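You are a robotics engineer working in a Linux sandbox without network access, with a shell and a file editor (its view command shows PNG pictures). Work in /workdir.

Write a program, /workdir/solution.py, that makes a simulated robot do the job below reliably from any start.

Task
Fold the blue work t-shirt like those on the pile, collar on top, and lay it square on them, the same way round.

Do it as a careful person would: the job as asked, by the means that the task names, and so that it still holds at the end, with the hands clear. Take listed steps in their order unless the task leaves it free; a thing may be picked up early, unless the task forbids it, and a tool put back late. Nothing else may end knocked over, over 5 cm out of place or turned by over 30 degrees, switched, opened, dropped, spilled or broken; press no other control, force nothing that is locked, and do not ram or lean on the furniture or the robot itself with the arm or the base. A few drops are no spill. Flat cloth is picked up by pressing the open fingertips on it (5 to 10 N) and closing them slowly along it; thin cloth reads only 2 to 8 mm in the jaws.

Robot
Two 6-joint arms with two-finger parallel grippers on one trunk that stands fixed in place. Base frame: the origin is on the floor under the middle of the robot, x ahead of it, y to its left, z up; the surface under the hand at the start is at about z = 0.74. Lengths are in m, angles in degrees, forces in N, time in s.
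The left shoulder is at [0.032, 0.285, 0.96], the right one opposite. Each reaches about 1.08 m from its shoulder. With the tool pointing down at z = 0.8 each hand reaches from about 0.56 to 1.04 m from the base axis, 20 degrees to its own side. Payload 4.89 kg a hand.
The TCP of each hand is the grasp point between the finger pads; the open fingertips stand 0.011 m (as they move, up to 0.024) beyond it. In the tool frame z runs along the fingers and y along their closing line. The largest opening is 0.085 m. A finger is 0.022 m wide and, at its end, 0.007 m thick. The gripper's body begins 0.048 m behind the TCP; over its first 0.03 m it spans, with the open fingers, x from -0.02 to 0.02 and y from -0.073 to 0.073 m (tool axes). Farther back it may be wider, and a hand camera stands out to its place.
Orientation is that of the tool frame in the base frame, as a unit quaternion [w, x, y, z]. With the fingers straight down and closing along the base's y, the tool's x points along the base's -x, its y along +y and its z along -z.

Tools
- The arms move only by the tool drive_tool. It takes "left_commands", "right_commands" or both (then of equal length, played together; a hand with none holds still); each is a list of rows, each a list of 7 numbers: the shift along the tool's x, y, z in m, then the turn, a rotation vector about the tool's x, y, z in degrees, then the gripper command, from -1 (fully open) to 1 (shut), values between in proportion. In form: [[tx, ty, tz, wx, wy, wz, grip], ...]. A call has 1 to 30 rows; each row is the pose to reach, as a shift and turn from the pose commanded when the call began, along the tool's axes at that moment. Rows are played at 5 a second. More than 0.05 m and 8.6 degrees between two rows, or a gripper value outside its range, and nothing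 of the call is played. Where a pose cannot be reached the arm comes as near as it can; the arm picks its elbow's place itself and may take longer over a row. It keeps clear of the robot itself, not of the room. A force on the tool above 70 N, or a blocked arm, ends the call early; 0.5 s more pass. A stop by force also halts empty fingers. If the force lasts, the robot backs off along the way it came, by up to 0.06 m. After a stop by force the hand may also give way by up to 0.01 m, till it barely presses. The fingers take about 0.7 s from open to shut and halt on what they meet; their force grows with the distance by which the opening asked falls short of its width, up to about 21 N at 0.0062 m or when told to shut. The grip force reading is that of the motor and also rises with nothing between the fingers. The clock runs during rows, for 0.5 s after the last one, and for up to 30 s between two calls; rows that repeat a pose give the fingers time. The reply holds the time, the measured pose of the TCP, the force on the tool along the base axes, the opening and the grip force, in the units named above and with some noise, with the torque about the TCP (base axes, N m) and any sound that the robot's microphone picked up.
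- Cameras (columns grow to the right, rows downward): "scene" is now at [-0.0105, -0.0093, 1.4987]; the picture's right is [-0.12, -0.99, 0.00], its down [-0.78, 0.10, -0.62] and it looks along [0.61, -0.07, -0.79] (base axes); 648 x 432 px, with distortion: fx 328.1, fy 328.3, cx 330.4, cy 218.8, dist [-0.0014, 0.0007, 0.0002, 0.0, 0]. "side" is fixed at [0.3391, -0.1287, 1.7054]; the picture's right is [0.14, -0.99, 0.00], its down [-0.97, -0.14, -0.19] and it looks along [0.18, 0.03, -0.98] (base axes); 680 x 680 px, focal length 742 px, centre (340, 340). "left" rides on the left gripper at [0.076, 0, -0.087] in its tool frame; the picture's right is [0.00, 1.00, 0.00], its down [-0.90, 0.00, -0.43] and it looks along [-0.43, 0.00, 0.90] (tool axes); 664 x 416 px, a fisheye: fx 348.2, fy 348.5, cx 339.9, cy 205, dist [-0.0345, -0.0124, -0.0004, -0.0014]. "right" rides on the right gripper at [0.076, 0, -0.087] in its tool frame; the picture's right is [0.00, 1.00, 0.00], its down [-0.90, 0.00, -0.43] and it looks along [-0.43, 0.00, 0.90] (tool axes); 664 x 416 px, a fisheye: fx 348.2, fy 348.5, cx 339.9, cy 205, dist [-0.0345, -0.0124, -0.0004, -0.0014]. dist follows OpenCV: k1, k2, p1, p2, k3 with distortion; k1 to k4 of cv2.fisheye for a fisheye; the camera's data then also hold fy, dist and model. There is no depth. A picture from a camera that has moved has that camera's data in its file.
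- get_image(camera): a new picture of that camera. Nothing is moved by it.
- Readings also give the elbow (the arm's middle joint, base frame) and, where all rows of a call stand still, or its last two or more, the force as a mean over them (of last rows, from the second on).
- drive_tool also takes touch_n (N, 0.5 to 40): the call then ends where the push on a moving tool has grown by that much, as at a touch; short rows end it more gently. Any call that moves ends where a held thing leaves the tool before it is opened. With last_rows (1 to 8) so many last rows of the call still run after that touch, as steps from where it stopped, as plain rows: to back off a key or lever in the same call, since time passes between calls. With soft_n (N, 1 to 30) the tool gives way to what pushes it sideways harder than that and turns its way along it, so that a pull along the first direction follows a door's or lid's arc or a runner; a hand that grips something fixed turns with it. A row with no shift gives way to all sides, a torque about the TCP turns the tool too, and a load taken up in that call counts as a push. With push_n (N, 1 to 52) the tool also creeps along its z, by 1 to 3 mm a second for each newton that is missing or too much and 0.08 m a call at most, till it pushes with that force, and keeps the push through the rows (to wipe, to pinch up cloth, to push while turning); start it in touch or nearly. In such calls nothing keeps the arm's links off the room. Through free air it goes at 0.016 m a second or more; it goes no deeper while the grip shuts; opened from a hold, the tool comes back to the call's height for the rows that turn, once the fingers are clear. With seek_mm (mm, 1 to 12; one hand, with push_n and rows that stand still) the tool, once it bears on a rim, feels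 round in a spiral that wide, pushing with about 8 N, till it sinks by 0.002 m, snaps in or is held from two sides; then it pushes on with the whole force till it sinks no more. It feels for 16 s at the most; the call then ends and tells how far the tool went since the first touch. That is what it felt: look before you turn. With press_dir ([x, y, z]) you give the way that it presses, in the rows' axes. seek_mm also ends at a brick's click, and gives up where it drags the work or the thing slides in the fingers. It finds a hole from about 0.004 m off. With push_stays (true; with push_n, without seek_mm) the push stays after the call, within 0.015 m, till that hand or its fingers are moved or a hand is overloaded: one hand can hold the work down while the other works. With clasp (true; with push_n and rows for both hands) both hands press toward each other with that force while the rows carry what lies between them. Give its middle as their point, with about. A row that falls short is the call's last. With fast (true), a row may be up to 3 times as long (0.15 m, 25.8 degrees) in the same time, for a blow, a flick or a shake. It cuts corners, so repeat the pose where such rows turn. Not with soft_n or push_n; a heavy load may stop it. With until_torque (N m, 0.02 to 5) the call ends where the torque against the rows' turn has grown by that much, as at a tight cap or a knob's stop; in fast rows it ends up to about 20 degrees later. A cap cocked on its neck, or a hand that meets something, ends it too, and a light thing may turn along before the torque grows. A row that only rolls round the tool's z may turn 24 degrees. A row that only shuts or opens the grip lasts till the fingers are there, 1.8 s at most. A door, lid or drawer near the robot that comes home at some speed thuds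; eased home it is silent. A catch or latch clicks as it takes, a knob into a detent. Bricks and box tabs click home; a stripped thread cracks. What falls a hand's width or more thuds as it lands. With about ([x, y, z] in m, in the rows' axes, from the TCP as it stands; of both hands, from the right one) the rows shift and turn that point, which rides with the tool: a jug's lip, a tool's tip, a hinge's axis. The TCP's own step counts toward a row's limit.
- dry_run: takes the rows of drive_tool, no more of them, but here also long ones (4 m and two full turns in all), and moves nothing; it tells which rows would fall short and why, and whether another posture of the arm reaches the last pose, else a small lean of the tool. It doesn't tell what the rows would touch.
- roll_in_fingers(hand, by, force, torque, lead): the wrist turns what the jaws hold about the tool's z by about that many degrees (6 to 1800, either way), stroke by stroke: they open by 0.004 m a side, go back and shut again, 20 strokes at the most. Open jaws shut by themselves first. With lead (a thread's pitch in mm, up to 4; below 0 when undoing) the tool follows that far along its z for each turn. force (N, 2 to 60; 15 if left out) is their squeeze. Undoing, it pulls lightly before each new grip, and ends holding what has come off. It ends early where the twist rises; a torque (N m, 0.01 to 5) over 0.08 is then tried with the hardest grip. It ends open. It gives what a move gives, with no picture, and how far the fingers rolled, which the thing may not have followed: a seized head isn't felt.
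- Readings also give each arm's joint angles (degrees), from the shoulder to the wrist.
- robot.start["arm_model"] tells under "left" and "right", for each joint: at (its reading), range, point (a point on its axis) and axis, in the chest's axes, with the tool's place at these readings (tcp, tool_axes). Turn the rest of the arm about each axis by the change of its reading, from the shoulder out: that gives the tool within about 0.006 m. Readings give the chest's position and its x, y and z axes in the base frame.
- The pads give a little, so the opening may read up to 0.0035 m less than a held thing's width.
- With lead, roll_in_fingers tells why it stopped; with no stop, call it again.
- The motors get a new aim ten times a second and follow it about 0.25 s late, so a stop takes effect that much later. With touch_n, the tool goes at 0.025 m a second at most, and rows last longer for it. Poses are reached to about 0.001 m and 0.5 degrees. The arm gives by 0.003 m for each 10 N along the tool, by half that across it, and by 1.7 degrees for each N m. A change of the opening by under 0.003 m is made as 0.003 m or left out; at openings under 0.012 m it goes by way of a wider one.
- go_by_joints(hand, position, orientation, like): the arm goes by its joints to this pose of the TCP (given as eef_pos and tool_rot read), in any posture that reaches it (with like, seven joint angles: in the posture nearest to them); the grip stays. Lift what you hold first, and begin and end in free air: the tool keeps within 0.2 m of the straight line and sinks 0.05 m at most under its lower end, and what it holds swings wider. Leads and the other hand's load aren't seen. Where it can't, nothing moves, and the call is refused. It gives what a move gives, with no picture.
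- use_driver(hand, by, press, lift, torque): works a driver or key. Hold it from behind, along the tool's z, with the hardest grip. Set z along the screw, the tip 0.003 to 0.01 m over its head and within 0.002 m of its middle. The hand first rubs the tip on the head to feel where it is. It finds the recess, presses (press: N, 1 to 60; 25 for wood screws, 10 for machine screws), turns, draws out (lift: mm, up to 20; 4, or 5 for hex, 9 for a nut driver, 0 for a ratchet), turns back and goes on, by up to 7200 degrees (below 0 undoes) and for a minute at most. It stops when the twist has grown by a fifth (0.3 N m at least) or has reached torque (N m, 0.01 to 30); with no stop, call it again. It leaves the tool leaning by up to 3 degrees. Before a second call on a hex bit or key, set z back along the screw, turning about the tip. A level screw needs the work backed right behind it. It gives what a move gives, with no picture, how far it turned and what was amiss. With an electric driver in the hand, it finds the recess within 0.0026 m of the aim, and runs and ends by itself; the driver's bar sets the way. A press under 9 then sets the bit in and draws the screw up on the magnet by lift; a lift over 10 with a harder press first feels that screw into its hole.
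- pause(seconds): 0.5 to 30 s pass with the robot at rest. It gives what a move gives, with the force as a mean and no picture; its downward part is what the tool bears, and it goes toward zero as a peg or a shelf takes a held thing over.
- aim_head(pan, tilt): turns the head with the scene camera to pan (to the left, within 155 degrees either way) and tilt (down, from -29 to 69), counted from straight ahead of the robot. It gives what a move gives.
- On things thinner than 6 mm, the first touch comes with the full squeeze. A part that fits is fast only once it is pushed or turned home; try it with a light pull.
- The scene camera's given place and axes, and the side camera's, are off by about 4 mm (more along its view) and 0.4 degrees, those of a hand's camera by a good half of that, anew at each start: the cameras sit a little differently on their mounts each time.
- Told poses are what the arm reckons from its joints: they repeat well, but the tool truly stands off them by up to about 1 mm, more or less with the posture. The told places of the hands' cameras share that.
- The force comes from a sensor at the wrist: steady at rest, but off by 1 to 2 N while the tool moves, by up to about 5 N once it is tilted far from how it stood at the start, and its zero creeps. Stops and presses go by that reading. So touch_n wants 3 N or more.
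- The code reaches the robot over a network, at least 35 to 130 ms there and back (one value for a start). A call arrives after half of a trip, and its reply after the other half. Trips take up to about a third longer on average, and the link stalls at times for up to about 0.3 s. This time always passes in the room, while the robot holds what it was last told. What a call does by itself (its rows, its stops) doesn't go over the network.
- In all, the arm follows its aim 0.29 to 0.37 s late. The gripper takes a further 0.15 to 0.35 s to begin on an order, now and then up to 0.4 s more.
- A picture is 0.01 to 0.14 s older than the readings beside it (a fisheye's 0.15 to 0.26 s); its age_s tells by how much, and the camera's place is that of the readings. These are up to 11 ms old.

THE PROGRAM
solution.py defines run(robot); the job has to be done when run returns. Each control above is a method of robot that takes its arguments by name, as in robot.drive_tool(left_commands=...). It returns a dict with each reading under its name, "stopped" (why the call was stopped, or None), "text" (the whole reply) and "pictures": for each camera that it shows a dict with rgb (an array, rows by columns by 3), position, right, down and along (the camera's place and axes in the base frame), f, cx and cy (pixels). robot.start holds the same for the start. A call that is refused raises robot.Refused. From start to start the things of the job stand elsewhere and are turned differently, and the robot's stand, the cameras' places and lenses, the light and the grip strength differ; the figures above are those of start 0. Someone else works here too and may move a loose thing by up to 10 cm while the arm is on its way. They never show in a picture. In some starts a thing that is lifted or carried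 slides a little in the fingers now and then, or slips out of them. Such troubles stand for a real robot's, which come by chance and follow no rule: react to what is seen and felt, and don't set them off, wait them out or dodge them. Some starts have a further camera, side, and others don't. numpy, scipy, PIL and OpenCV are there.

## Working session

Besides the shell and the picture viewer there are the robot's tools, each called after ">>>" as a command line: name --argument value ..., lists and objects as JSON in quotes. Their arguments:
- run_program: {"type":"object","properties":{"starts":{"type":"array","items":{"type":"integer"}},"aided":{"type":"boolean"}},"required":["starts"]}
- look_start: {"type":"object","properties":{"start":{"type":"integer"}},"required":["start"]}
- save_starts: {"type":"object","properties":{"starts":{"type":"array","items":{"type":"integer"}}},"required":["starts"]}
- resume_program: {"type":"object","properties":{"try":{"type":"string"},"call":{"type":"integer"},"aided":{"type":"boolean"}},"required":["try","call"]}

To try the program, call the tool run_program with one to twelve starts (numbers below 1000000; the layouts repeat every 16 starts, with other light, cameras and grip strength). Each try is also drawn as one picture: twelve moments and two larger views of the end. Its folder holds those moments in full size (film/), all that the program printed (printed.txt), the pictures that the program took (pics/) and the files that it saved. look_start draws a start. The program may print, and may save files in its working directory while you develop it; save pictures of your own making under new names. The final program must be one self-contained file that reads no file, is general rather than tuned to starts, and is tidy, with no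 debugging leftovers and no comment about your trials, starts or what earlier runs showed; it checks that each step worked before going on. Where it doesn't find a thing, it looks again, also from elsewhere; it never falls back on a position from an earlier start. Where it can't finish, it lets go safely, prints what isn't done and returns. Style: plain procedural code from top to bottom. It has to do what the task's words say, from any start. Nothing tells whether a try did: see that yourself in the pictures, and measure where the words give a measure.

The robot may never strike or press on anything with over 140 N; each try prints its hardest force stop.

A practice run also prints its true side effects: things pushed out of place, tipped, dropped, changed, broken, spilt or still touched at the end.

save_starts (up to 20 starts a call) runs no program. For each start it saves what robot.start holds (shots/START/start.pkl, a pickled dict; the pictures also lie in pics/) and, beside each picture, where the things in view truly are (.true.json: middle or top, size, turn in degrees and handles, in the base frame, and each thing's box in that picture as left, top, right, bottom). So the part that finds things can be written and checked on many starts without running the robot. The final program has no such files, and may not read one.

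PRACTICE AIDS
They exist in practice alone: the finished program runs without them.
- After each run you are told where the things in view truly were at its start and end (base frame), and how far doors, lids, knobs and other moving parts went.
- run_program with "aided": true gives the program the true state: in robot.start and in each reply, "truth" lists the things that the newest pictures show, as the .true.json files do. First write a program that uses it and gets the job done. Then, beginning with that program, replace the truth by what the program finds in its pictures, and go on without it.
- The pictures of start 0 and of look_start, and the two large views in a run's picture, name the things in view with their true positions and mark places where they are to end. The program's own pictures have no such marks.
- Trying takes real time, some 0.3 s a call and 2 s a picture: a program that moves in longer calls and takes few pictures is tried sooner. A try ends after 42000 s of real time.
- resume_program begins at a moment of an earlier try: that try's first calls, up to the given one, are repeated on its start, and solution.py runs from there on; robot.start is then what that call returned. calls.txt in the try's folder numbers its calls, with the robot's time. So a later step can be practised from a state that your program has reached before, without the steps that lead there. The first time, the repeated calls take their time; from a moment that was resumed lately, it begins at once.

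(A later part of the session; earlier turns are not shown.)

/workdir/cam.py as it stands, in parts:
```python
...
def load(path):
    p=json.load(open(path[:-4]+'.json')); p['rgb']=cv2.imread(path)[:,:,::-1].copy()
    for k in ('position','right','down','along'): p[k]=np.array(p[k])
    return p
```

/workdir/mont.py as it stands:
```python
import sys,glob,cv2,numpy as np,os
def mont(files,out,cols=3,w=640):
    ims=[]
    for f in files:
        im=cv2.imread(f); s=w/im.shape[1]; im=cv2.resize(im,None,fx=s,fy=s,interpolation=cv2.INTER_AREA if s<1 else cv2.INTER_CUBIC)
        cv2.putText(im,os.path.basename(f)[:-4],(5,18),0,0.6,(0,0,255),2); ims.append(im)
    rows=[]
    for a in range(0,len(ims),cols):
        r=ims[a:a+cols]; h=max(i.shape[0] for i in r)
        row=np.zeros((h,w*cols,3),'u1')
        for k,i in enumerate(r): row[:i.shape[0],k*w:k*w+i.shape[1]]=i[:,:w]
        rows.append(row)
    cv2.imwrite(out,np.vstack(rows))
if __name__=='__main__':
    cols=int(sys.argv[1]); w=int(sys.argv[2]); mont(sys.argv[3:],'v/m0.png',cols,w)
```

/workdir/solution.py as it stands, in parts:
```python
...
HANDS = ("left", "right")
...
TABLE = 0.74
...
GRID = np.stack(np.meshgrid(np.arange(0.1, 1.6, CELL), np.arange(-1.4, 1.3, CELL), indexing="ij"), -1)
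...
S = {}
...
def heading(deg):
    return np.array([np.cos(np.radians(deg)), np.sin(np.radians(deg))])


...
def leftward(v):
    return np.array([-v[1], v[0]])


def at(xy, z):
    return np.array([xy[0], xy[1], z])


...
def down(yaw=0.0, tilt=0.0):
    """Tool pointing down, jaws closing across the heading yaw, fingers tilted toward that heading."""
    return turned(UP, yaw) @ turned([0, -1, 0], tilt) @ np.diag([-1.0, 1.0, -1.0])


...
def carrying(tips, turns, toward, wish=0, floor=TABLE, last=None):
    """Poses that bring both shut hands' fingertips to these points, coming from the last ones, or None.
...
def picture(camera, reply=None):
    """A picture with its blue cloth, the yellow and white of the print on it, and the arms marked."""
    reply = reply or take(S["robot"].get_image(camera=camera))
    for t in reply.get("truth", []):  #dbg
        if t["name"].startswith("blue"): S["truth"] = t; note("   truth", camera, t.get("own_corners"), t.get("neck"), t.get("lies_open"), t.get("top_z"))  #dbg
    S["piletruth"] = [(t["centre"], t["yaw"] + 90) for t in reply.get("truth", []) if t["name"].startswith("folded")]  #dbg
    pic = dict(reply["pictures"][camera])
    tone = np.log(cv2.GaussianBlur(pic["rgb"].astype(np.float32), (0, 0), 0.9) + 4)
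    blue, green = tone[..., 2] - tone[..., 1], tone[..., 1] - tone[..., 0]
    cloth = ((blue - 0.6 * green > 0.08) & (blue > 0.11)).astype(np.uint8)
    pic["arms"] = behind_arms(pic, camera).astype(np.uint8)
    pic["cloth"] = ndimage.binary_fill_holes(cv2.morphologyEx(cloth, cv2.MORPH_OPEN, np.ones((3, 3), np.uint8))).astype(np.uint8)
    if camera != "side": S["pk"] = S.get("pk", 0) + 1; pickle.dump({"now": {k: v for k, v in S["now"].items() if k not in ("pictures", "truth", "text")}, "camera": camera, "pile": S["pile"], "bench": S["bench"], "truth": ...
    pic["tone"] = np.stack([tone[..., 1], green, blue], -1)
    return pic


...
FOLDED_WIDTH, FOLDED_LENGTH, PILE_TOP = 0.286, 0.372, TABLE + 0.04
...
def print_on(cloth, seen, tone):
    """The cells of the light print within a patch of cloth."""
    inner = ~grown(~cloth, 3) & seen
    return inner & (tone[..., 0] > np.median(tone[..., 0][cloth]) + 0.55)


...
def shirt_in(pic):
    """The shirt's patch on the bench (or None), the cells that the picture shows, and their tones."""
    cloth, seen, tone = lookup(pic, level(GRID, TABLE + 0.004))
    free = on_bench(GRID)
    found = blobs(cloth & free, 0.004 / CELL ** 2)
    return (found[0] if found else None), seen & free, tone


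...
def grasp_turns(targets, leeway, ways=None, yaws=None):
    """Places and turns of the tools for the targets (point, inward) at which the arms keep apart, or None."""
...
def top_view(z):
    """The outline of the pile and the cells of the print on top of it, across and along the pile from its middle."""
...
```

View /workdir/v/m0.png

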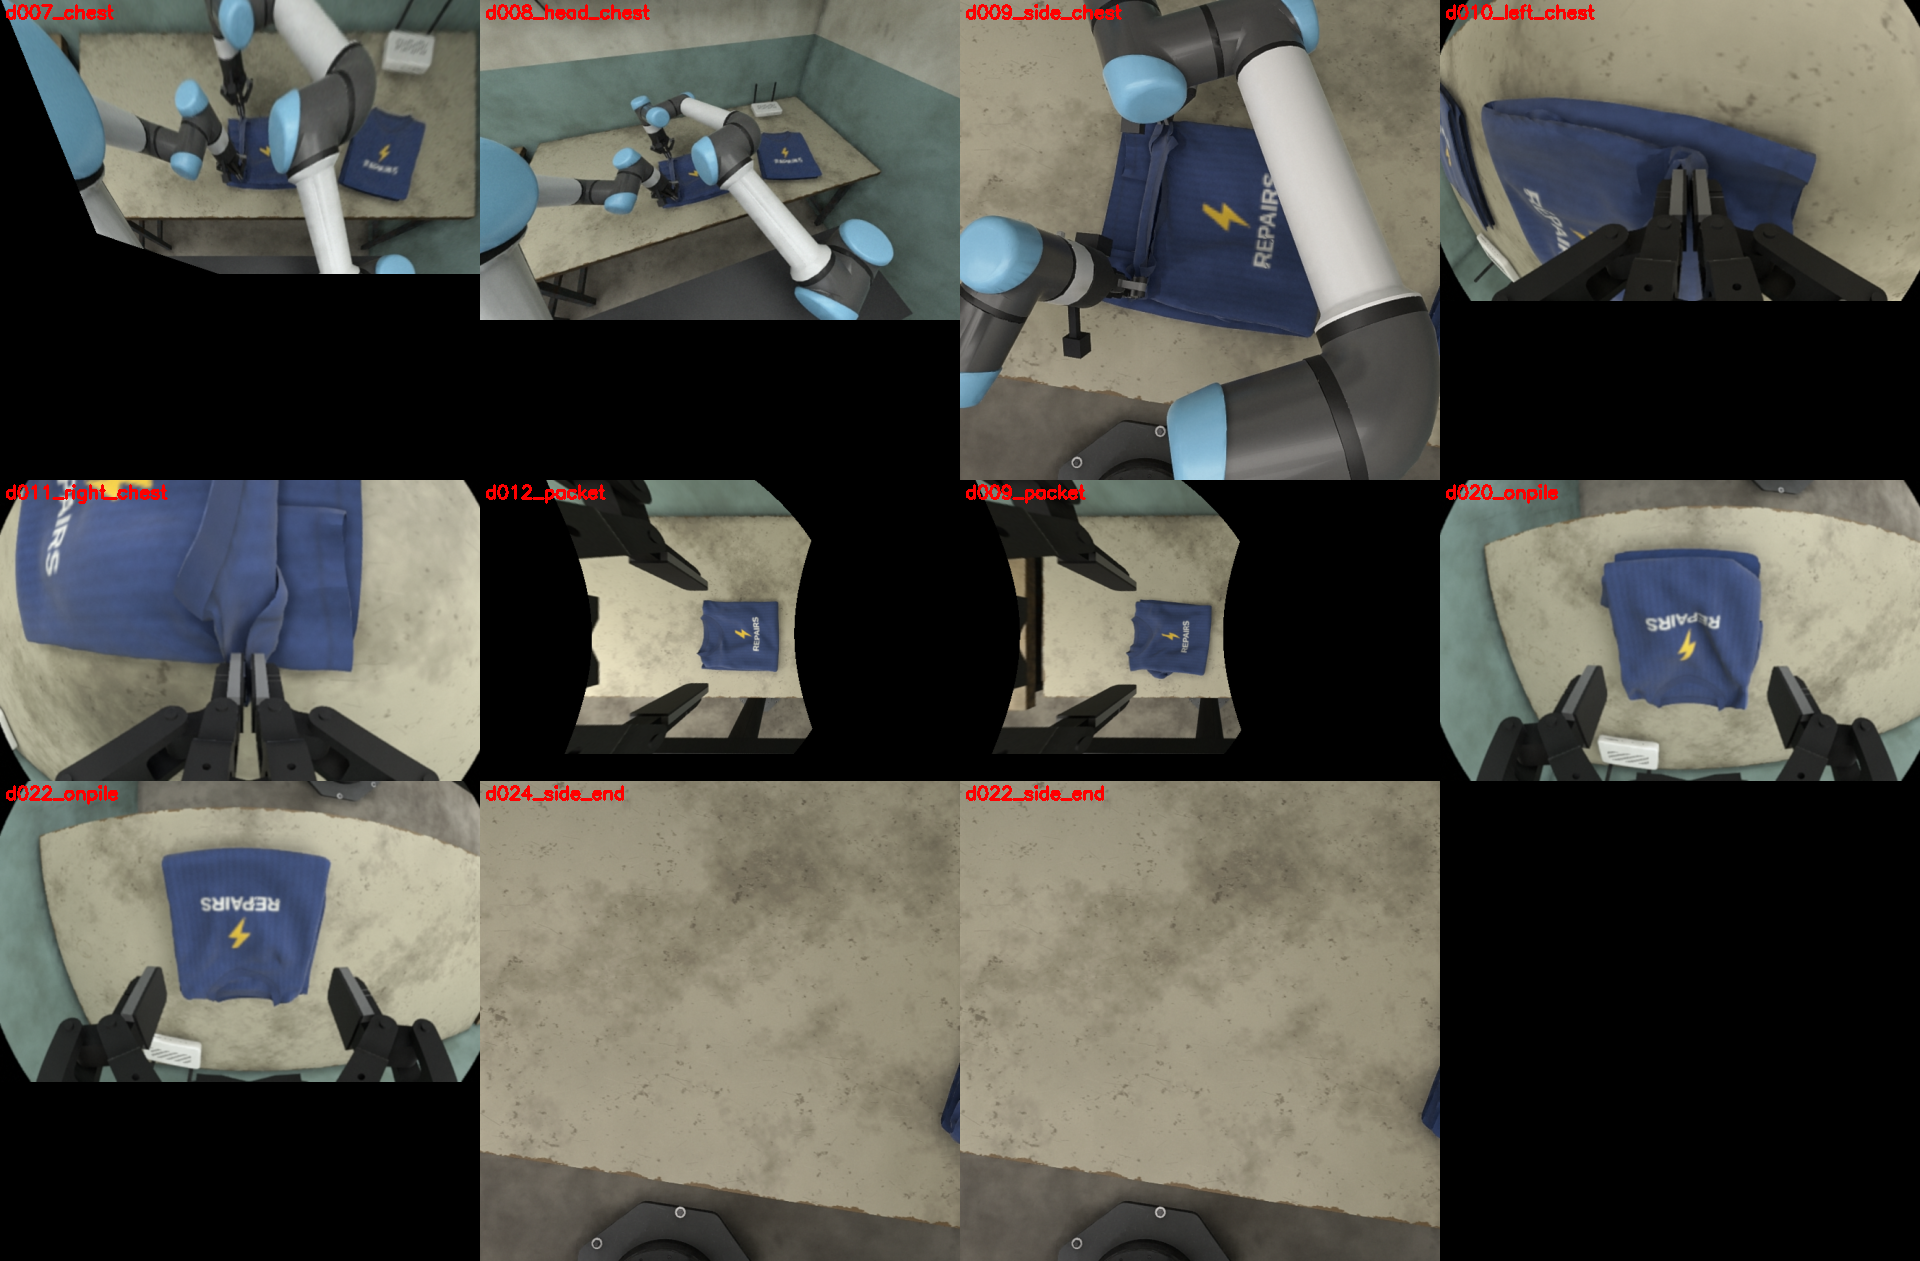

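```bash
cd /workdir; grep -E "truth|^packet|^strip " runs/018_start9/log.txt | tail -8 | cut -c1-200; echo; sed -n '/^strip \[/,$p' runs/020_start9/log.txt | grep -v "^   pic" | cut -c1-200; cat old/dev020/exp.py | head -20; grep -n "" runs/021_start5/calls.txt | sed -n '85,125p' | cut -c1-140
```

```text
   truth scene [[0.54, 0.097, 0.762], [0.66, 0.079, 0.753], [0.661, -0.069, 0.748], [0.472, -0.109, 0.75]] [0.609, 0.018, 0.794] 0.28 0.812
   truth left [[0.54, 0.097, 0.762], [0.66, 0.079, 0.753], [0.661, -0.069, 0.748], [0.472, -0.109, 0.75]] [0.609, 0.018, 0.794] 0.28 0.812
   truth right [[0.54, 0.097, 0.762], [0.66, 0.079, 0.753], [0.661, -0.069, 0.748], [0.472, -0.109, 0.75]] [0.609, 0.018, 0.794] 0.28 0.812
   truth left [[0.54, 0.115, 0.759], [0.657, 0.096, 0.746], [0.661, -0.052, 0.749], [0.471, -0.091, 0.751]] [0.614, 0.111, 0.748] 0.28 0.78
packet [0.615, -0.047, 89.435] [0.622, -0.052, 90.342] length 0.341 width 0.298
   truth right [[0.54, 0.115, 0.759], [0.657, 0.096, 0.746], [0.661, -0.052, 0.749], [0.471, -0.091, 0.751]] [0.614, 0.111, 0.748] 0.28 0.78
   truth right [[0.54, 0.115, 0.759], [0.657, 0.096, 0.746], [0.661, -0.052, 0.749], [0.471, -0.091, 0.751]] [0.614, 0.111, 0.748] 0.28 0.78
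   truth scene [[0.54, 0.115, 0.759], [0.657, 0.096, 0.746], [0.661, -0.052, 0.749], [0.471, -0.091, 0.751]] [0.614, 0.111, 0.748] 0.28 0.78

strip [0.62, -0.255, 90.045] length 0.684 width 0.287
hem plans [(-0.17, 'right')]
travel (2, 2) 0.012
t=238.3 n=10 real=2 | l [0.742 0.428 0.881] F[-0.8, 0.3, 0.1] w=0.0452 | r [0.496 0.429 0.882] F[0.6, 1.3, 1.0] w=0.0449
   truth right [[0.523, 0.431, 0.76], [0.663, 0.41, 0.753], [0.559, -0.122, 0.745], [0.672, -0.09, 0.763]] [0.611, -0.239, 0.742] 0.53 0.769
   truth left [[0.523, 0.431, 0.76], [0.663, 0.41, 0.753], [0.559, -0.122, 0.745], [0.672, -0.09, 0.763]] [0.611, -0.239, 0.742] 0.53 0.769
target right [0.511, 0.429] [0.001, -1.0] 0 -> [0.511, 0.43] [0.001, -1.0]
target left [0.741, 0.429] [0.001, -1.0] 0 -> [0.741, 0.425] [0.001, -1.0]
t=240.2 n=5 real=10 | l [0.741 0.407 0.767] F[-2.1, 0.7, 9.6] w=0.0309 | r [0.5   0.412 0.769] F[-0.2, 1.0, 9.4] w=0.0303
t=242.4 n=5 real=33 | l [0.742 0.394 0.768] F[-1.4, 3.3, 15.2] w=0.0024 | r [0.499 0.398 0.77 ] F[0.9, 3.6, 13.4] w=0.0037
hem [0.627, 0.396] 0.289 pull 0.0 fold [0.627, 0.107]
t=248.3 n=25 real=64 | l [ 0.744 -0.175  0.783] F[-1.4, 0.9, 0.6] w=0.0024 | r [ 0.496 -0.174  0.78 ] F[1.0, 1.8, 2.2] w=0.0031
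   truth left [[0.524, -0.182, 0.772], [0.72, -0.168, 0.748], [0.56, -0.124, 0.745], [0.673, -0.093, 0.758]] [0.611, -0.239, 0.742] 0.3 0.782
   truth right [[0.523, -0.191, 0.765], [0.72, -0.168, 0.748], [0.559, -0.124, 0.745], [0.673, -0.093, 0.758]] [0.611, -0.239, 0.742] 0.3 0.782
t=250.9 n=8 real=23 | l [ 0.742 -0.228  0.832] F[-1.2, 0.7, -0.1] w=0.0303 | r [ 0.495 -0.229  0.834] F[0.7, 0.8, 0.5] w=0.0303
t=253.3 n=4 real=6 | l [ 0.742 -0.227  0.832] F[-0.5, 0.6, -0.2] w=0.0303 | r [ 0.42  -0.401  1.05 ] F[-0.2, 0.4, 0.1] w=0.0452
t=255.7 n=9 real=1 | l [ 0.62  -0.165  1.12 ] F[-1.3, 0.2, 0.3] w=0.0853 | r [ 0.421 -0.4    1.05 ] F[0.4, 0.4, 0.0] w=0.0452
   truth left [[0.525, -0.205, 0.749], [0.721, -0.182, 0.75], [0.559, -0.131, 0.745], [0.674, -0.099, 0.758]] [0.613, -0.247, 0.743] 0.3 0.783
packet [0.621, -0.265, 90.96] [0.62, -0.255, 90.045] length 0.368 width 0.301
t=258.2 n=4 real=1 | l [ 0.62  -0.165  1.12 ] F[-0.8, 0.7, 0.2] w=0.0853 | r [ 0.444 -0.52   1.14 ] F[-0.4, 0.6, -0.1] w=0.0853
   truth right [[0.525, -0.205, 0.749], [0.721, -0.182, 0.75], [0.559, -0.131, 0.745], [0.674, -0.099, 0.758]] [0.613, -0.247, 0.743] 0.3 0.783
pile seen [0.613, -0.566, -14.56] 0.267 [([0.607, -0.564, 0.769], -14.0), ([0.622, -0.558, 0.749], -17.0)]
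t=260.9 n=8 real=1 | l [ 0.62  -0.165  1.12 ] F[-0.5, 0.7, 0.3] w=0.0853 | r [ 0.565 -0.748  0.873] F[-0.3, -0.1, 0.6] w=0.0802
t=264.7 n=16 real=4 | l [ 0.62  -0.165  1.12 ] F[-0.5, 0.1, -0.5] w=0.0853 | r [ 0.617 -0.59   0.758] F[-0.3, -1.2, -0.4] w=0.0802
t=266.4 n=5 real=1 | l [ 0.62  -0.165  1.12 ] F[-0.3, 0.2, -0.3] w=0.0853 | r [ 0.618 -0.63   0.912] F[-0.2, 0.0, -0.2] w=0.0802
t=268.8 n=9 real=1 | l [ 0.62  -0.165  1.12 ] F[-0.1, 0.8, 0.2] w=0.0853 | r [ 0.443 -0.44   1.14 ] F[0.2, 0.2, 0.0] w=0.0853
   truth right [[0.525, -0.205, 0.749], [0.721, -0.182, 0.75], [0.559, -0.131, 0.745], [0.674, -0.099, 0.758]] [0.613, -0.247, 0.743] 0.3 0.783
pile seen [0.615, -0.439, 1.219] 0.263 [([0.608, -0.437, 0.769], 2.0), ([0.625, -0.436, 0.749], -1.0)]
travel (2, 0) 0.047
t=274.8 n=25 real=3 | l [ 0.502 -0.246  0.876] F[-0.4, 0.8, 0.2] w=0.0704 | r [ 0.741 -0.242  0.877] F[-0.2, 0.2, 0.0] w=0.0704
   truth left [[0.525, -0.205, 0.749], [0.721, -0.182, 0.75], [0.559, -0.131, 0.745], [0.674, -0.099, 0.758]] [0.613, -0.247, 0.743] 0.3 0.783
   truth right [[0.525, -0.205, 0.749], [0.721, -0.182, 0.75], [0.559, -0.131, 0.745], [0.674, -0.099, 0.758]] [0.613, -0.247, 0.743] 0.3 0.783
target left [0.502, -0.246] [-0.017, 1.0] 0 -> [0.502, -0.239] [-0.017, 1.0]
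target right [0.738, -0.242] [-0.017, 1.0] 0 -> [0.738, -0.239] [-0.017, 1.0]
t=276.6 n=5 real=11 | l [ 0.502 -0.201  0.762] F[-1.6, 1.9, 9.4] w=0.0717 | r [ 0.74  -0.201  0.764] F[-1.9, 0.9, 8.7] w=0.0717
t=279.0 n=5 real=42 | l [ 0.501 -0.169  0.77 ] F[-1.0, -0.4, 20.0] w=0.0211 | r [ 0.743 -0.167  0.774] F[-0.3, -0.7, 18.1] w=0.0112
last grip [0.62, -0.168] 0.237 0.271 deep 0.072
   truth left [[0.527, -0.181, 0.767], [0.724, -0.167, 0.755], [0.56, -0.131, 0.745], [0.674, -0.1, 0.758]] [0.612, -0.207, 0.746] 0.26 0.783
   truth right [[0.527, -0.18, 0.767], [0.724, -0.167, 0.755], [0.56, -0.131, 0.745], [0.674, -0.1, 0.758]] [0.612, -0.207, 0.747] 0.26 0.783
t=286.0 n=30 real=117 | l [ 0.41  -0.258  1.098] F[-0.3, 0.0, -1.2] w=0.0075 | r [ 0.47  -0.496  1.101] F[-0.2, 0.5, -0.6] w=0.0082
t=287.8 n=6 real=32 | l [ 0.403 -0.317  1.104] F[-0.1, -0.8, -0.5] w=0.0075 | r [ 0.408 -0.57   1.104] F[-0.4, 0.8, -0.8] w=0.0082
   truth scene [[0.4, -0.352, 1.102], [0.405, -0.552, 1.083], [0.392, -0.407, 0.991], [0.43, -0.443, 0.934]] [0.373, -0.437, 1.082] 0.06 1.11
   truth left [[0.4, -0.352, 1.102], [0.405, -0.552, 1.083], [0.392, -0.407, 0.991], [0.43, -0.443, 0.934]] [0.373, -0.437, 1.082] 0.07 1.11
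   truth right [[0.4, -0.352, 1.102], [0.405, -0.552, 1.083], [0.392, -0.407, 0.991], [0.429, -0.443, 0.933]] [0.373, -0.437, 1.081] 0.06 1.11
t=294.2 n=19 real=88 | l [ 0.688 -0.308  0.822] F[-1.8, -0.5, 3.2] w=0.0075 | r [ 0.697 -0.565  0.822] F[-2.4, 0.1, 5.1] w=0.0085
   truth scene [[0.686, -0.343, 0.826], [0.693, -0.547, 0.801], [0.615, -0.403, 0.806], [0.559, -0.44, 0.784]] [0.664, -0.434, 0.815] 0.25 0.833
   truth left [[0.686, -0.343, 0.826], [0.693, -0.547, 0.801], [0.615, -0.403, 0.806], [0.559, -0.44, 0.784]] [0.664, -0.434, 0.815] 0.25 0.833
   truth right [[0.686, -0.343, 0.826], [0.693, -0.547, 0.801], [0.615, -0.403, 0.806], [0.559, -0.44, 0.784]] [0.664, -0.434, 0.815] 0.25 0.833
t=297.9 n=8 real=28 | l [ 0.782 -0.302  0.871] F[-0.4, -0.1, -0.6] w=0.0347 | r [ 0.795 -0.562  0.873] F[0.0, -0.8, -0.2] w=0.0357
   truth left [[0.727, -0.353, 0.791], [0.706, -0.545, 0.789], [0.616, -0.403, 0.804], [0.56, -0.441, 0.784]] [0.746, -0.439, 0.781] 0.29 0.817
   truth right [[0.727, -0.353, 0.791], [0.706, -0.545, 0.789], [0.616, -0.403, 0.804], [0.56, -0.441, 0.784]] [0.746, -0.439, 0.781] 0.29 0.817
t=302.5 n=14 real=3 | l [0.42 0.62 1.05] F[-0.3, 0.4, 0.1] w=0.0449 | r [ 0.795 -0.562  0.873] F[0.1, -0.1, 0.0] w=0.0357
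t=305.8 n=9 real=2 | l [0.42  0.62  1.051] F[-0.8, 0.7, 0.0] w=0.0449 | r [ 0.443 -0.443  1.138] F[-0.2, 0.0, -0.3] w=0.0853
   truth right [[0.727, -0.353, 0.791], [0.706, -0.545, 0.789], [0.616, -0.403, 0.804], [0.56, -0.441, 0.784]] [0.746, -0.439, 0.781] 0.29 0.817
t=309.0 n=8 real=2 | l [0.42 0.62 1.05] F[-0.5, 0.4, -0.2] w=0.0449 | r [ 0.61  -0.244  0.878] F[-1.0, 0.6, -0.2] w=0.0802
t=313.6 n=16 real=27 | l [0.42  0.621 1.05 ] F[-0.5, 0.4, 0.3] w=0.0449 | r [ 0.653 -0.41   0.766] F[-4.0, 6.8, 10.4] w=0.0819
   >> stopped in row 3 (right hand): the held thing left the tool; the commanded pose is now the measured one
t=314.7 n=5 real=2 | l [0.42 0.62 1.05] F[-0.7, 0.3, 0.0] w=0.0449 | r [ 0.661 -0.382  0.809] F[-1.0, 0.1, -0.5] w=0.0796
t=315.9 n=3 real=1 | l [0.42 0.62 1.05] F[-0.2, 0.2, -0.1] w=0.0449 | r [ 0.663 -0.373  0.916] F[-1.2, 0.4, -0.9] w=0.0796
t=318.4 n=9 real=1 | l [0.42 0.62 1.05] F[-0.2, 0.9, -0.2] w=0.0449 | r [ 0.448 -0.522  1.141] F[0.0, 0.6, -0.4] w=0.0853
   truth right [[0.742, -0.506, 0.791], [0.675, -0.688, 0.789], [0.623, -0.528, 0.804], [0.559, -0.551, 0.784]] [0.74, -0.594, 0.781] 0.28 0.817
pile seen [0.607, -0.563, -15.076] 0.315 [([0.606, -0.559, 0.769], -13.0), ([0.622, -0.555, 0.749], -14.0)]
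t=319.7 n=3 real=1 | l [0.42 0.62 1.05] F[-0.3, 0.8, 0.0] w=0.0449 | r [ 0.42  -0.401  1.05 ] F[-0.3, -0.4, 0.3] w=0.0452
   truth scene [[0.742, -0.506, 0.791], [0.675, -0.688, 0.789], [0.623, -0.528, 0.804], [0.559, -0.551, 0.784]] [0.74, -0.594, 0.781] 0.28 0.817


def settings():
    S.update(lays=0, tried=[], until=400, first="right", taut=4.0, drag=0.14, drop=0.1, width=0.282, length=0.362, pull=0.008, lean=55, under=0.027)
    S.update({"near width": 0.03, "near inset": 0.02, "near arc": 0.6, "near tip": 30, "near sweep": 0.04,
              "hem side": 0.028, "hem width": 0.03, "hem inset": 0.018, "hem tip": 20, "hem sweep": 0.04,
              "last width": 0.07, "last side": 0.118, "last raised": 0.003, "last tip": 10, "last up": 0.016, "last sweep": 0.08, "last short": 0.012,
              "last yaw": {"left": -90, "right": -90}})


def finish(*laid):
    strip = fold_near_side(*laid)
    if strip is None:
        raise Trouble("the sides were not folded")
    strip, whole, sides = inspect_strip(strip)
    packet = fold_hem(strip, whole, sides)
    if packet is None:
        raise Trouble("the hem was not folded")
    packet, length = inspect_packet(packet)
    home = S["pile"] = measure_pile(S["pile"])
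85:85 137.9 s drive_tool
86:86 138.0 s get_image
87:87 138.0 s get_image
88:88 140.2 s drive_tool
89:89 140.3 s get_image
90:90 140.4 s get_image
91:91 142.1 s drive_tool
92:92 144.5 s drive_tool
93:93 146.6 s drive_tool
94:94 147.8 s aim_head
95:95 147.8 s get_image
96:96 152.6 s drive_tool
97:97 152.6 s get_image
98:98 154.2 s drive_tool
99:99 156.9 s drive_tool
100:100 159.3 s drive_tool
101:101 159.3 s get_image
102:102 159.4 s get_image
103:103 163.1 s drive_tool
104:104 163.1 s get_image
105:105 163.2 s get_image
106:106 164.9 s drive_tool
107:107 167.2 s drive_tool
108:108 174.4 s drive_tool
109:109 176.3 s drive_tool
110:110 176.3 s get_image
111:111 176.4 s get_image
112:112 179.3 s drive_tool
113:113 181.8 s drive_tool
114:114 184.5 s drive_tool
115:115 184.5 s get_image
116:116 186.7 s drive_tool
117:117 186.8 s get_image
118:118 188.3 s drive_tool
119:119 188.4 s get_image
120:120 191.5 s drive_tool
121:121 191.5 s get_image
122:122 191.6 s get_image
123:123 194.7 s drive_tool
124:124 197.2 s drive_tool
125:125 197.2 s get_image
```

```bash
cd /workdir; for s in 0 2 5; do echo == $s; sed -n '/^strip \[/,/^packet/p' runs/021_start$s/log.txt | grep -v "^   pic" | cut -c1-200; done; python3 mont.py 4 480 $(for s in 0 2 5; do r=runs/021_start$s; ls $r/d*t_hem.png; done) runs/020_start9/d*t_hem.png runs/020_start9/d*pinched.png runs/020_start9/d*t_down.png runs/020_start9/d*t_free.png runs/020_start9/d*t_over.png
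```

```text
== 0
strip [0.638, 0.398, -91.155] length 0.68 width 0.285
halves [0.137, 0.139, 0.143, 0.145, 0.148]
hem plan far right {'left': [0, 0, 19, 43, 19, 19, 19, 19, 19, 19, 19], 'right': [19, 19, 19, 19, 19, 19, 22, 22, 22, 22, 22]}
t=339.1 n=9 real=2 | l [ 0.511 -0.28   0.883] F[-0.1, 0.9, 0.3] w=0.0453 | r [ 0.744 -0.284  0.884] F[-0.7, 0.9, 0.3] w=0.0453
   truth right [[0.672, -0.266, 0.747], [0.563, -0.272, 0.75], [0.66, 0.23, 0.76], [0.589, 0.258, 0.749]] [0.63, 0.382, 0.742] 0.54 0.77
   truth left [[0.672, -0.266, 0.747], [0.563, -0.272, 0.75], [0.66, 0.23, 0.76], [0.589, 0.258, 0.749]] [0.63, 0.382, 0.742] 0.54 0.77
target right [0.737, -0.284] [0.02, 1.0] 0 -> [0.737, -0.286] [0.02, 1.0]
target left [0.513, -0.28] [0.02, 1.0] 0 -> [0.513, -0.28] [0.02, 1.0]
t=341.3 n=5 real=14 | l [ 0.515 -0.263  0.767] F[-1.5, 1.3, 9.1] w=0.0309 | r [ 0.745 -0.267  0.768] F[-3.0, 1.3, 9.1] w=0.0309
t=343.8 n=5 real=41 | l [ 0.514 -0.248  0.768] F[1.4, -3.3, 13.5] w=0.0033 | r [ 0.747 -0.254  0.769] F[-1.0, -1.8, 13.8] w=0.0051
hem pull 0.298
t=351.1 n=30 real=101 | l [ 0.514 -0.029  0.842] F[1.0, 0.5, -0.2] w=0.0027 | r [ 0.756 -0.04   0.841] F[-0.6, -0.1, 0.1] w=0.0033
t=352.7 n=4 real=21 | l [0.516 0.006 0.787] F[0.9, 0.3, 0.1] w=0.0027 | r [ 0.751 -0.001  0.787] F[0.4, -1.8, 0.5] w=0.0033
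   truth left [[0.686, 0.005, 0.766], [0.553, 0.008, 0.776], [0.645, -0.049, 0.759], [0.573, -0.026, 0.745]] [0.611, 0.097, 0.742] 0.31 0.78
   truth right [[0.686, 0.005, 0.766], [0.553, 0.008, 0.776], [0.645, -0.049, 0.759], [0.573, -0.026, 0.745]] [0.611, 0.097, 0.742] 0.31 0.78
sweep 0.04 left [-0.01 -0.35 -0.94] [-0.01 -0.35 -0.94] right [-0.17 -0.34 -0.92] [-0.17 -0.17 -0.97]
t=355.9 n=10 real=25 | l [0.516 0.061 0.841] F[1.0, 0.6, -1.0] w=0.0297 | r [0.752 0.05  0.839] F[0.4, -0.4, -0.1] w=0.03
t=358.6 n=9 real=2 | l [0.516 0.06  0.842] F[0.6, 1.0, -0.4] w=0.0297 | r [ 0.42 -0.4   1.05] F[-0.6, 0.3, 0.0] w=0.0453
t=361.3 n=9 real=2 | l [ 0.625 -0.176  1.119] F[0.4, 0.8, 0.3] w=0.0852 | r [ 0.421 -0.4    1.05 ] F[0.0, 0.0, 0.0] w=0.0453
   truth left [[0.683, 0.012, 0.753], [0.556, 0.023, 0.757], [0.646, -0.048, 0.76], [0.573, -0.026, 0.746]] [0.611, 0.097, 0.742] 0.31 0.784
packet [0.631, 0.115, -90.993] [0.632, 0.1, -91.155] length 0.38 width 0.296
== 2
strip [0.633, 0.464, -91.7] length 0.682 width 0.281
halves [0.131, 0.136, 0.141, 0.144, 0.145]
hem plan far right {'left': [0, 0, 0, 19, 39, 19, 19, 19, 19, 19, 19, 19], 'right': [19, 19, 19, 19, 19, 19, 22, 22, 22, 22, 22, 22]}
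t=324.0 n=9 real=2 | l [ 0.508 -0.216  0.881] F[0.2, -0.6, -0.5] w=0.0452 | r [ 0.73  -0.221  0.884] F[0.4, 0.2, -0.8] w=0.0452
   truth right [[0.658, -0.211, 0.747], [0.552, -0.215, 0.757], [0.687, 0.294, 0.76], [0.571, 0.325, 0.745]] [0.624, 0.446, 0.742] 0.52 0.769
   truth left [[0.658, -0.211, 0.747], [0.552, -0.215, 0.757], [0.687, 0.294, 0.76], [0.571, 0.325, 0.745]] [0.624, 0.446, 0.742] 0.52 0.769
target right [0.722, -0.221] [0.03, 1.0] 0 -> [0.722, -0.218] [0.03, 1.0]
target left [0.507, -0.215] [0.03, 1.0] 0 -> [0.507, -0.219] [0.03, 1.0]
t=325.9 n=5 real=13 | l [ 0.508 -0.201  0.767] F[-0.8, -0.5, 8.4] w=0.0304 | r [ 0.73  -0.2    0.768] F[-1.1, -0.7, 6.8] w=0.0304
t=327.6 n=5 real=31 | l [ 0.509 -0.188  0.767] F[0.3, -4.5, 13.0] w=0.0027 | r [ 0.732 -0.186  0.769] F[0.4, -2.7, 10.6] w=0.0041
hem pull 0.346
t=334.7 n=30 real=128 | l [ 0.508 -0.054  0.887] F[-0.6, -1.8, -0.9] w=0.0027 | r [ 0.74  -0.058  0.888] F[0.4, -0.2, 0.8] w=0.0032
t=336.6 n=6 real=39 | l [0.511 0.021 0.787] F[-0.7, -2.3, -0.1] w=0.0027 | r [0.738 0.023 0.787] F[0.6, 0.2, 0.6] w=0.0036
   truth left [[0.682, 0.02, 0.785], [0.541, 0.0, 0.752], [0.688, -0.033, 0.757], [0.572, -0.006, 0.744]] [0.627, 0.114, 0.742] 0.29 0.786
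   truth right [[0.682, 0.02, 0.785], [0.541, 0.0, 0.752], [0.688, -0.033, 0.757], [0.572, -0.006, 0.744]] [0.627, 0.114, 0.742] 0.29 0.787
sweep 0.04 left [-0.01 -0.34 -0.94] [-0.01 -0.34 -0.94] right [-0.18 -0.33 -0.93] [-0.17 -0.16 -0.97]
t=339.5 n=10 real=30 | l [0.513 0.076 0.842] F[-0.4, -1.3, -0.7] w=0.0296 | r [0.74  0.074 0.84 ] F[0.3, 0.4, -0.3] w=0.0304
t=342.2 n=9 real=2 | l [0.513 0.075 0.842] F[-0.2, -1.0, -1.0] w=0.0296 | r [ 0.42 -0.4   1.05] F[0.1, -0.2, -0.7] w=0.0456
t=344.9 n=9 real=2 | l [ 0.615 -0.158  1.12 ] F[0.6, -1.0, -0.3] w=0.0852 | r [ 0.42 -0.4   1.05] F[0.8, -0.1, -0.7] w=0.0456
   truth left [[0.679, 0.047, 0.763], [0.542, -0.001, 0.754], [0.688, -0.033, 0.758], [0.572, -0.006, 0.745]] [0.627, 0.114, 0.742] 0.29 0.782
packet [0.637, 0.133, -92.629] [0.622, 0.117, -91.7] length 0.386 width 0.284
== 5
strip [0.632, 0.454, -90.286] length 0.678 width 0.28
halves [0.135, 0.139, 0.14, 0.142, 0.144]
hem plan far right {'left': [0, 0, 9, 19, 41, 19, 19, 19, 19, 19, 19, 19], 'right': [19, 19, 19, 19, 19, 19, 19, 22, 22, 22, 22, 22]}
t=163.1 n=9 real=2 | l [ 0.518 -0.224  0.881] F[-0.3, 0.2, 0.4] w=0.0453 | r [ 0.749 -0.225  0.885] F[-0.1, 0.4, 0.0] w=0.0453
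   truth right [[0.671, -0.214, 0.747], [0.567, -0.229, 0.763], [0.696, 0.298, 0.767], [0.576, 0.323, 0.745]] [0.619, 0.44, 0.742] 0.53 0.771
   truth left [[0.671, -0.214, 0.747], [0.567, -0.229, 0.763], [0.696, 0.298, 0.767], [0.576, 0.323, 0.745]] [0.619, 0.44, 0.742] 0.53 0.771
target right [0.741, -0.225] [0.005, 1.0] 0 -> [0.741, -0.225] [0.005, 1.0]
target left [0.517, -0.224] [0.005, 1.0] 0 -> [0.517, -0.227] [0.005, 1.0]
t=164.9 n=5 real=13 | l [ 0.518 -0.209  0.768] F[-0.7, 0.5, 11.4] w=0.0304 | r [ 0.748 -0.206  0.768] F[-1.9, -0.1, 9.6] w=0.0304
t=167.2 n=5 real=48 | l [ 0.518 -0.196  0.768] F[0.3, -4.9, 17.1] w=0.0048 | r [ 0.75  -0.193  0.769] F[0.2, -1.2, 13.8] w=0.0039
hem pull 0.345
t=174.4 n=30 real=92 | l [ 0.515 -0.085  0.906] F[-0.7, 0.0, -0.2] w=0.0021 | r [ 0.754 -0.087  0.908] F[-0.6, 0.3, 0.2] w=0.0037
t=176.3 n=6 real=20 | l [0.515 0.009 0.788] F[-0.5, 0.0, 0.4] w=0.0021 | r [0.752 0.012 0.787] F[0.0, -1.2, 1.1] w=0.0037
   truth left [[0.713, 0.001, 0.785], [0.568, -0.012, 0.785], [0.706, -0.024, 0.752], [0.585, 0.0, 0.745]] [0.631, 0.115, 0.742] 0.29 0.788
   truth right [[0.713, 0.001, 0.784], [0.568, -0.012, 0.785], [0.706, -0.024, 0.752], [0.585, 0.0, 0.745]] [0.631, 0.115, 0.742] 0.29 0.788
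sweep 0.04 left [ 0.   -0.34 -0.94] [ 0.   -0.34 -0.94] right [-0.18 -0.34 -0.92] [-0.18 -0.17 -0.97]
t=179.3 n=10 real=24 | l [0.515 0.064 0.842] F[-0.5, 0.1, -0.3] w=0.0299 | r [0.752 0.063 0.839] F[-0.5, -0.4, 0.2] w=0.0304
t=181.8 n=9 real=1 | l [0.515 0.064 0.842] F[-0.4, 0.2, 0.1] w=0.0299 | r [ 0.418 -0.399  1.047] F[0.0, 0.2, -0.3] w=0.0455
t=184.5 n=9 real=1 | l [ 0.629 -0.166  1.119] F[-0.2, 0.2, 0.4] w=0.0849 | r [ 0.418 -0.4    1.048] F[-0.1, 0.1, 0.0] w=0.0455
   truth left [[0.706, 0.032, 0.774], [0.572, 0.014, 0.776], [0.706, -0.021, 0.753], [0.585, 0.003, 0.745]] [0.629, 0.117, 0.742] 0.29 0.781
packet [0.64, 0.131, -90.939] [0.63, 0.109, -90.286] length 0.38 width 0.287
```

View /workdir/v/m0.png

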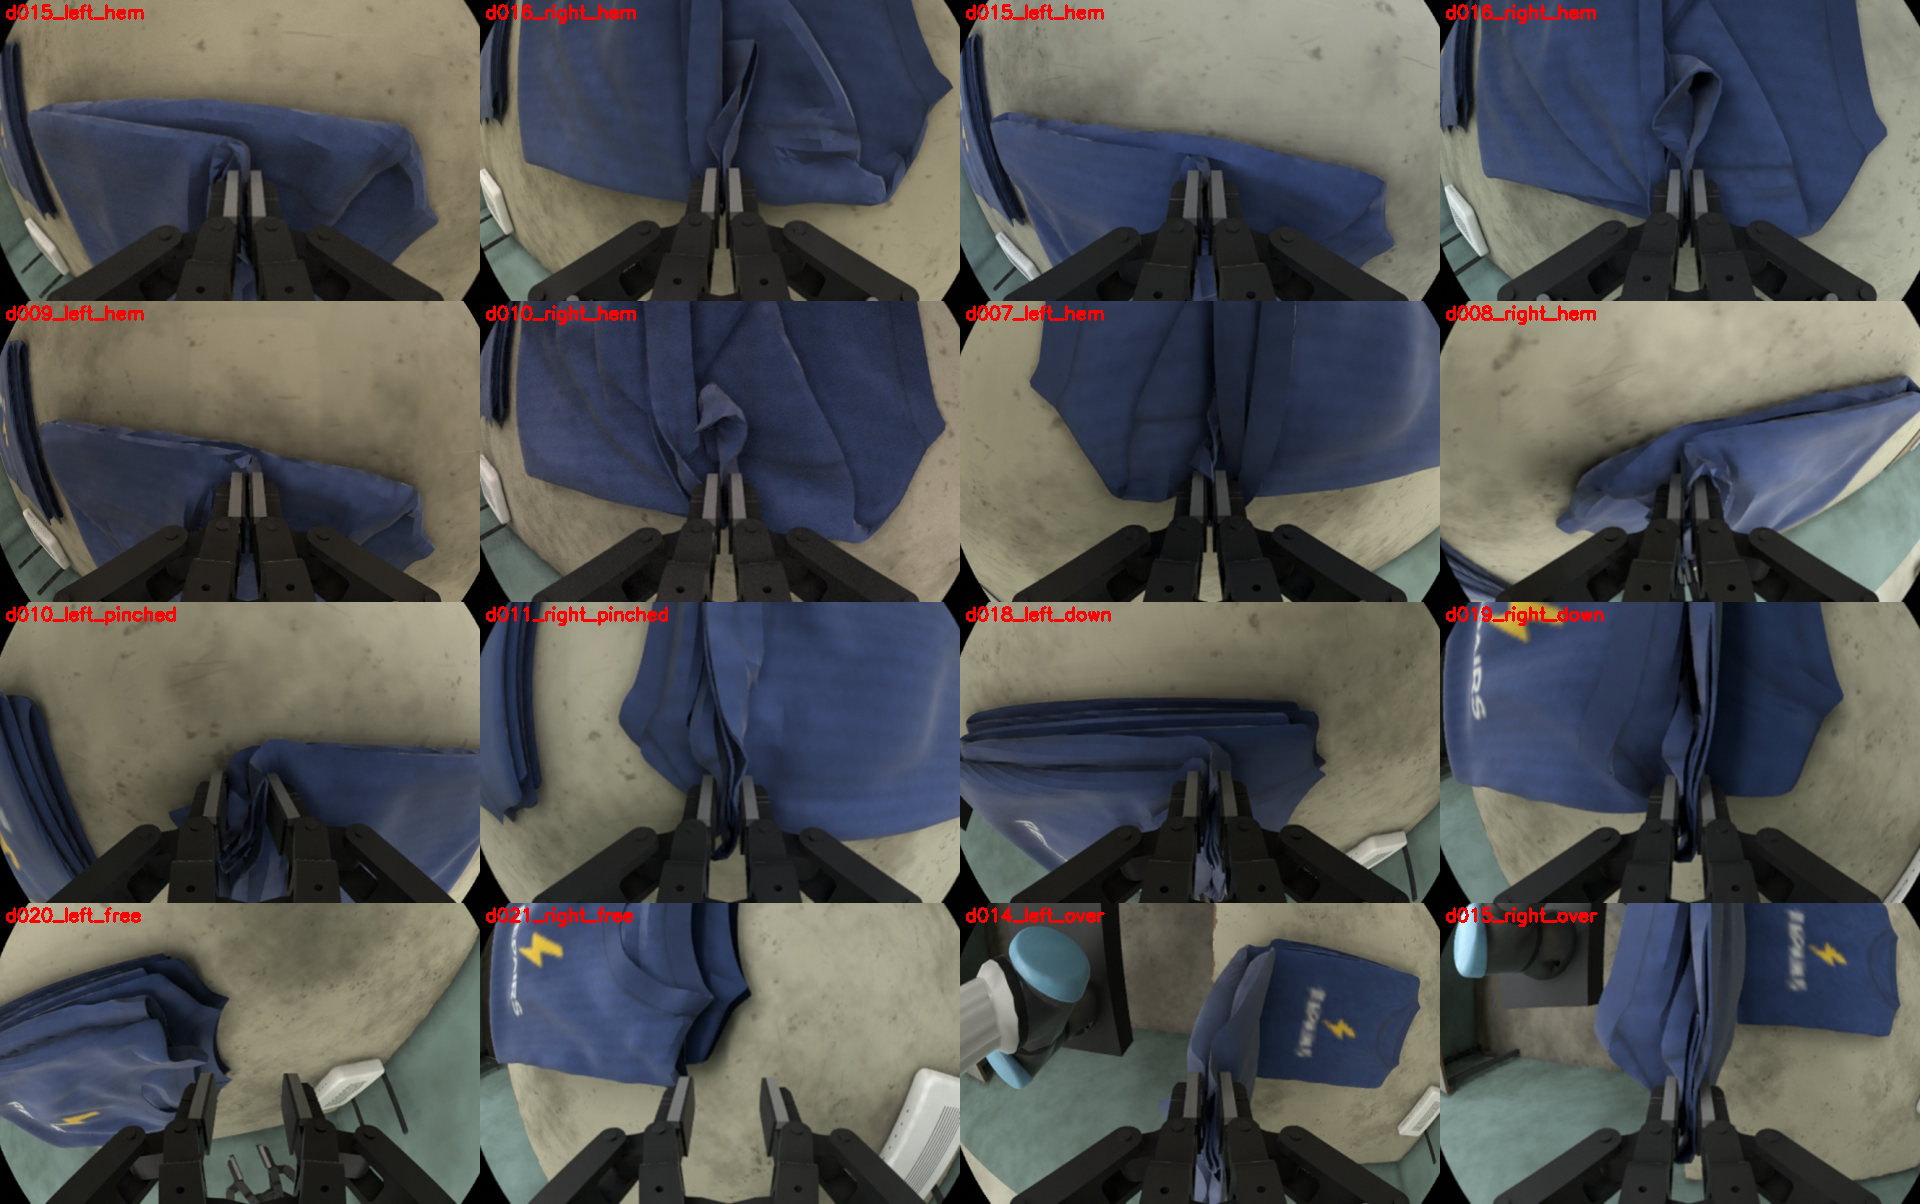

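```bash
cd /workdir; cp -r dev old/dev021; cat > t20.py <<'E'
from solution import *
import pickle
S.update(bench={'front':0.25,'back':1.04,'left':0.8,'right':-0.95},now=pickle.load(open('shots/0/start.pkl','rb')))
way=np.array([0,1.])
for x in (0.56,0.63,0.68,0.74):
    S['bench'].update(front=min(0.25,x-0.2) if x<0.7 else x-0.19); S['bench']['back']=S['bench']['front']+0.79
    out=[]
    for y in np.arange(-0.35,0.56,0.05):
        t={'left':(np.array([x+0.116,y]),way,0),'right':(np.array([x-0.116,y]),way,0)}
        g=grasp_turns(t,0,{h:way for h in HANDS},{h:0.001 for h in HANDS})
        c=carrying({h:at(t[h][0],TABLE+0.07) for h in HANDS},{h:down(0) for h in HANDS},way)
        out.append(f"{y:+.2f}:"+('/'.join(str(int(round(np.degrees(np.arcsin(g[h][1][0,2]))))) for h in HANDS) if g else '--')+'('+('/'.join(str(int(round(np.degrees(np.arccos(min(1,-c[h][1][2,2])))))) for h in HANDS) if c else '--')+')')
    print(x,' '.join(out))
E
OMP_NUM_THREADS=1 python3 t20.py
```

```text
0.56 -0.35:--(22/0) -0.30:20/30(14/0) -0.25:10/20(10/0) -0.20:0/10(0/0) -0.15:-10/0(0/0) -0.10:-10/0(0/0) -0.05:-10/0(0/10) -0.00:-10/0(0/10) +0.05:-10/0(0/10) +0.10:-10/0(0/10) +0.15:-10/0(0/10) +0.20:-10/0(0/10) +0.25:-10/0(0/10) +0.30:-10/0(0/10) +0.35:-20/0(0/10) +0.40:--(0/10) +0.45:--(0/20) +0.50:--(0/30) +0.55:--(0/40)
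0.63 -0.35:--(36/0) -0.30:--(22/0) -0.25:20/30(20/0) -0.20:10/20(10/0) -0.15:0/10(0/0) -0.10:-10/0(0/0) -0.05:-10/0(0/10) -0.00:-10/0(0/10) +0.05:-10/0(0/10) +0.10:-10/0(0/10) +0.15:-10/0(0/10) +0.20:-10/0(0/10) +0.25:-10/0(0/10) +0.30:-10/0(0/10) +0.35:-10/10(0/10) +0.40:0/30(0/20) +0.45:--(0/20) +0.50:--(0/40) +0.55:--(0/51)
0.68 -0.35:--(44/0) -0.30:--(36/0) -0.25:--(22/0) -0.20:20/30(14/10) -0.15:10/20(10/0) -0.10:0/10(0/10) -0.05:0/10(0/10) -0.00:-10/0(0/10) +0.05:-10/0(0/10) +0.10:-10/0(0/10) +0.15:-10/0(0/10) +0.20:-10/0(0/10) +0.25:-10/0(0/10) +0.30:-10/0(0/10) +0.35:0/20(0/10) +0.40:0/40(0/20) +0.45:--(0/30) +0.50:--(0/50) +0.55:--(--)
0.74 -0.35:--(--) -0.30:--(48/0) -0.25:--(36/0) -0.20:--(31/0) -0.15:20/40(22/0) -0.10:20/40(20/0) -0.05:10/20(10/0) -0.00:0/10(0/10) +0.05:0/10(0/10) +0.10:-10/0(0/10) +0.15:-10/0(0/10) +0.20:-10/0(0/10) +0.25:-10/0(0/10) +0.30:0/20(0/10) +0.35:0/30(0/20) +0.40:--(0/30) +0.45:--(0/40) +0.50:--(0/53) +0.55:--(--)
```

```bash
cd /workdir; cat > real.py <<'E'
import pickle, glob, sys
import solution as M
from solution import *
M.note=lambda *a: None
M.save=lambda *a: None
def load(f):
    d=pickle.load(open(f,'rb')); S.update(now=d['now'],pile=d['pile'],bench=d['bench']); p=dict(d['pic']); p['rgb']=cv2.imdecode(p['rgb'],1)
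    dump=pickle.dump; M.open=lambda *a: None; pickle.dump=lambda *a: None
    try: pic=picture(d['camera'],{'pictures':{d['camera']:p}})
    finally: pickle.dump=dump; del M.open
    return pic,d
def before(run,word,count=1):
    """the last pictures before each log line that starts with word"""
    out=[]; last=[]
    for l in open(f'runs/{run}/log.txt'):
        if l.startswith('   pic'): _,k,c=l.split(); last.append(f'runs/{run}/p{int(k):03d}_{c}.pkl')
        if l.startswith(word): out.append((l.strip(),last[-count:]))
    return out
E
cat > t21.py <<'E'
from real import *
for r in ('021_start0','021_start2','021_start5'):
    for l,fs in before(r,'side [',2):
        if 'face True' not in l: continue
        pic,d=load(fs[0]); top,seen,tone=shirt_in(pic); fit=np.array(eval(l[5:l.index(']')+1]))
        P=GRID[print_on(top,seen,tone)]-fit[:2]; t=heading(fit[2]); P=P@np.array([leftward(t),t]).T
        print(r,len(P),np.median(P,0).round(3),P.mean(0).round(3),np.percentile(P,[1,99],0).round(3).tolist(),'neck',((np.array(d['truth']['neck'][:2])-fit[:2])@np.array([leftward(t),t]).T).round(3))
    fs=before(r,'target left',3)[-1][1]; pic,d=load(fs[0]); M.above_pile=lambda f:pic
    c,P=top_view(PILE_TOP); print(' pile',len(P),np.median(P,0).round(3),P.mean(0).round(3),np.percentile(P,[1,99],0).round(3).tolist(),c.min(0),c.max(0),S['pile'],d['piletruth'])
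E
OMP_NUM_THREADS=1 python3 t21.py; cat shots/0/pics/*side*.true.json | head -60 | tr -d '\n ' | cut -c1-1500
```

```text
021_start0 198 [-0.04   0.255] [-0.039  0.251] [[-0.086, 0.168], [0.015, 0.267]] neck [-0.004  0.011]
021_start0 117 [-0.061  0.226] [-0.06   0.225] [[-0.085, 0.214], [-0.028, 0.238]] neck [0.011 0.012]
 pile 1021 [-0.002 -0.076] [-0.    -0.063] [[-0.066, -0.092], [0.068, 0.01]] [-0.134 -0.186] [0.138 0.154] [ 0.54354209 -0.5162831   0.65087486] [([0.542, -0.512, 0.769], 1.0), ([0.559, -0.508, 0.749], -2.0)]
021_start2 159 [-0.032  0.255] [-0.029  0.255] [[-0.068, 0.243], [0.022, 0.266]] neck [0.007 0.014]
021_start2 101 [-0.061  0.247] [-0.06   0.246] [[-0.082, 0.235], [-0.031, 0.257]] neck [0.005 0.013]
 pile 986 [ 0.    -0.078] [ 0.001 -0.064] [[-0.064, -0.094], [0.068, 0.008]] [-0.134 -0.188] [0.138 0.15 ] [ 0.53501396 -0.46286307  2.41309278] [([0.532, -0.461, 0.769], 3.0), ([0.548, -0.454, 0.749], 0.0)]
021_start5 193 [-0.042  0.247] [-0.043  0.239] [[-0.09, 0.159], [0.006, 0.26]] neck [0.005 0.009]
 pile 1069 [-0.002 -0.076] [-0.    -0.063] [[-0.066, -0.092], [0.068, 0.01]] [-0.138 -0.188] [0.14  0.154] [ 0.54046132 -0.48550678 -7.33313161] [([0.538, -0.483, 0.769], -8.0), ([0.554, -0.482, 0.749], -8.0)]
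{"time_s":0.0,"things":[{"name":"blueworkt-shirt","centre":[0.54,-0.075,0.781],"corners":[[0.396,-0.055,0.752],[0.544,-0.189,0.769],[0.68,-0.055,0.742],[0.54,0.045,0.751]],"top_z":0.881,"own_corners":[[0.399,-0.052,0.742],[0.538,-0.056,0.741],[0.467,-0.164,0.743],[0.46,-0.007,0.741]],"lies_open":0.13,"neck":[0.68,-0.062,0.749],"box":[230,219,410,429]},{"name":"foldedblueworkt-shirt","centre":[0.542,-0.512,0.769],"size":[0.286,0.372,0.02],"yaw":-89.0,"tilt":0,"foot_top_z":[0.76,0.779],"box":[545,229,680,512]},{"name":"foldedblueworkt-shirt","centre":[0.559,-0.508,0.749],"size":[0.286,0.372,0.02],"yaw":-92.0,"tilt":0,"foot_top_z":[0.736,0.762],"box":[531,227,606,481]}]}
```

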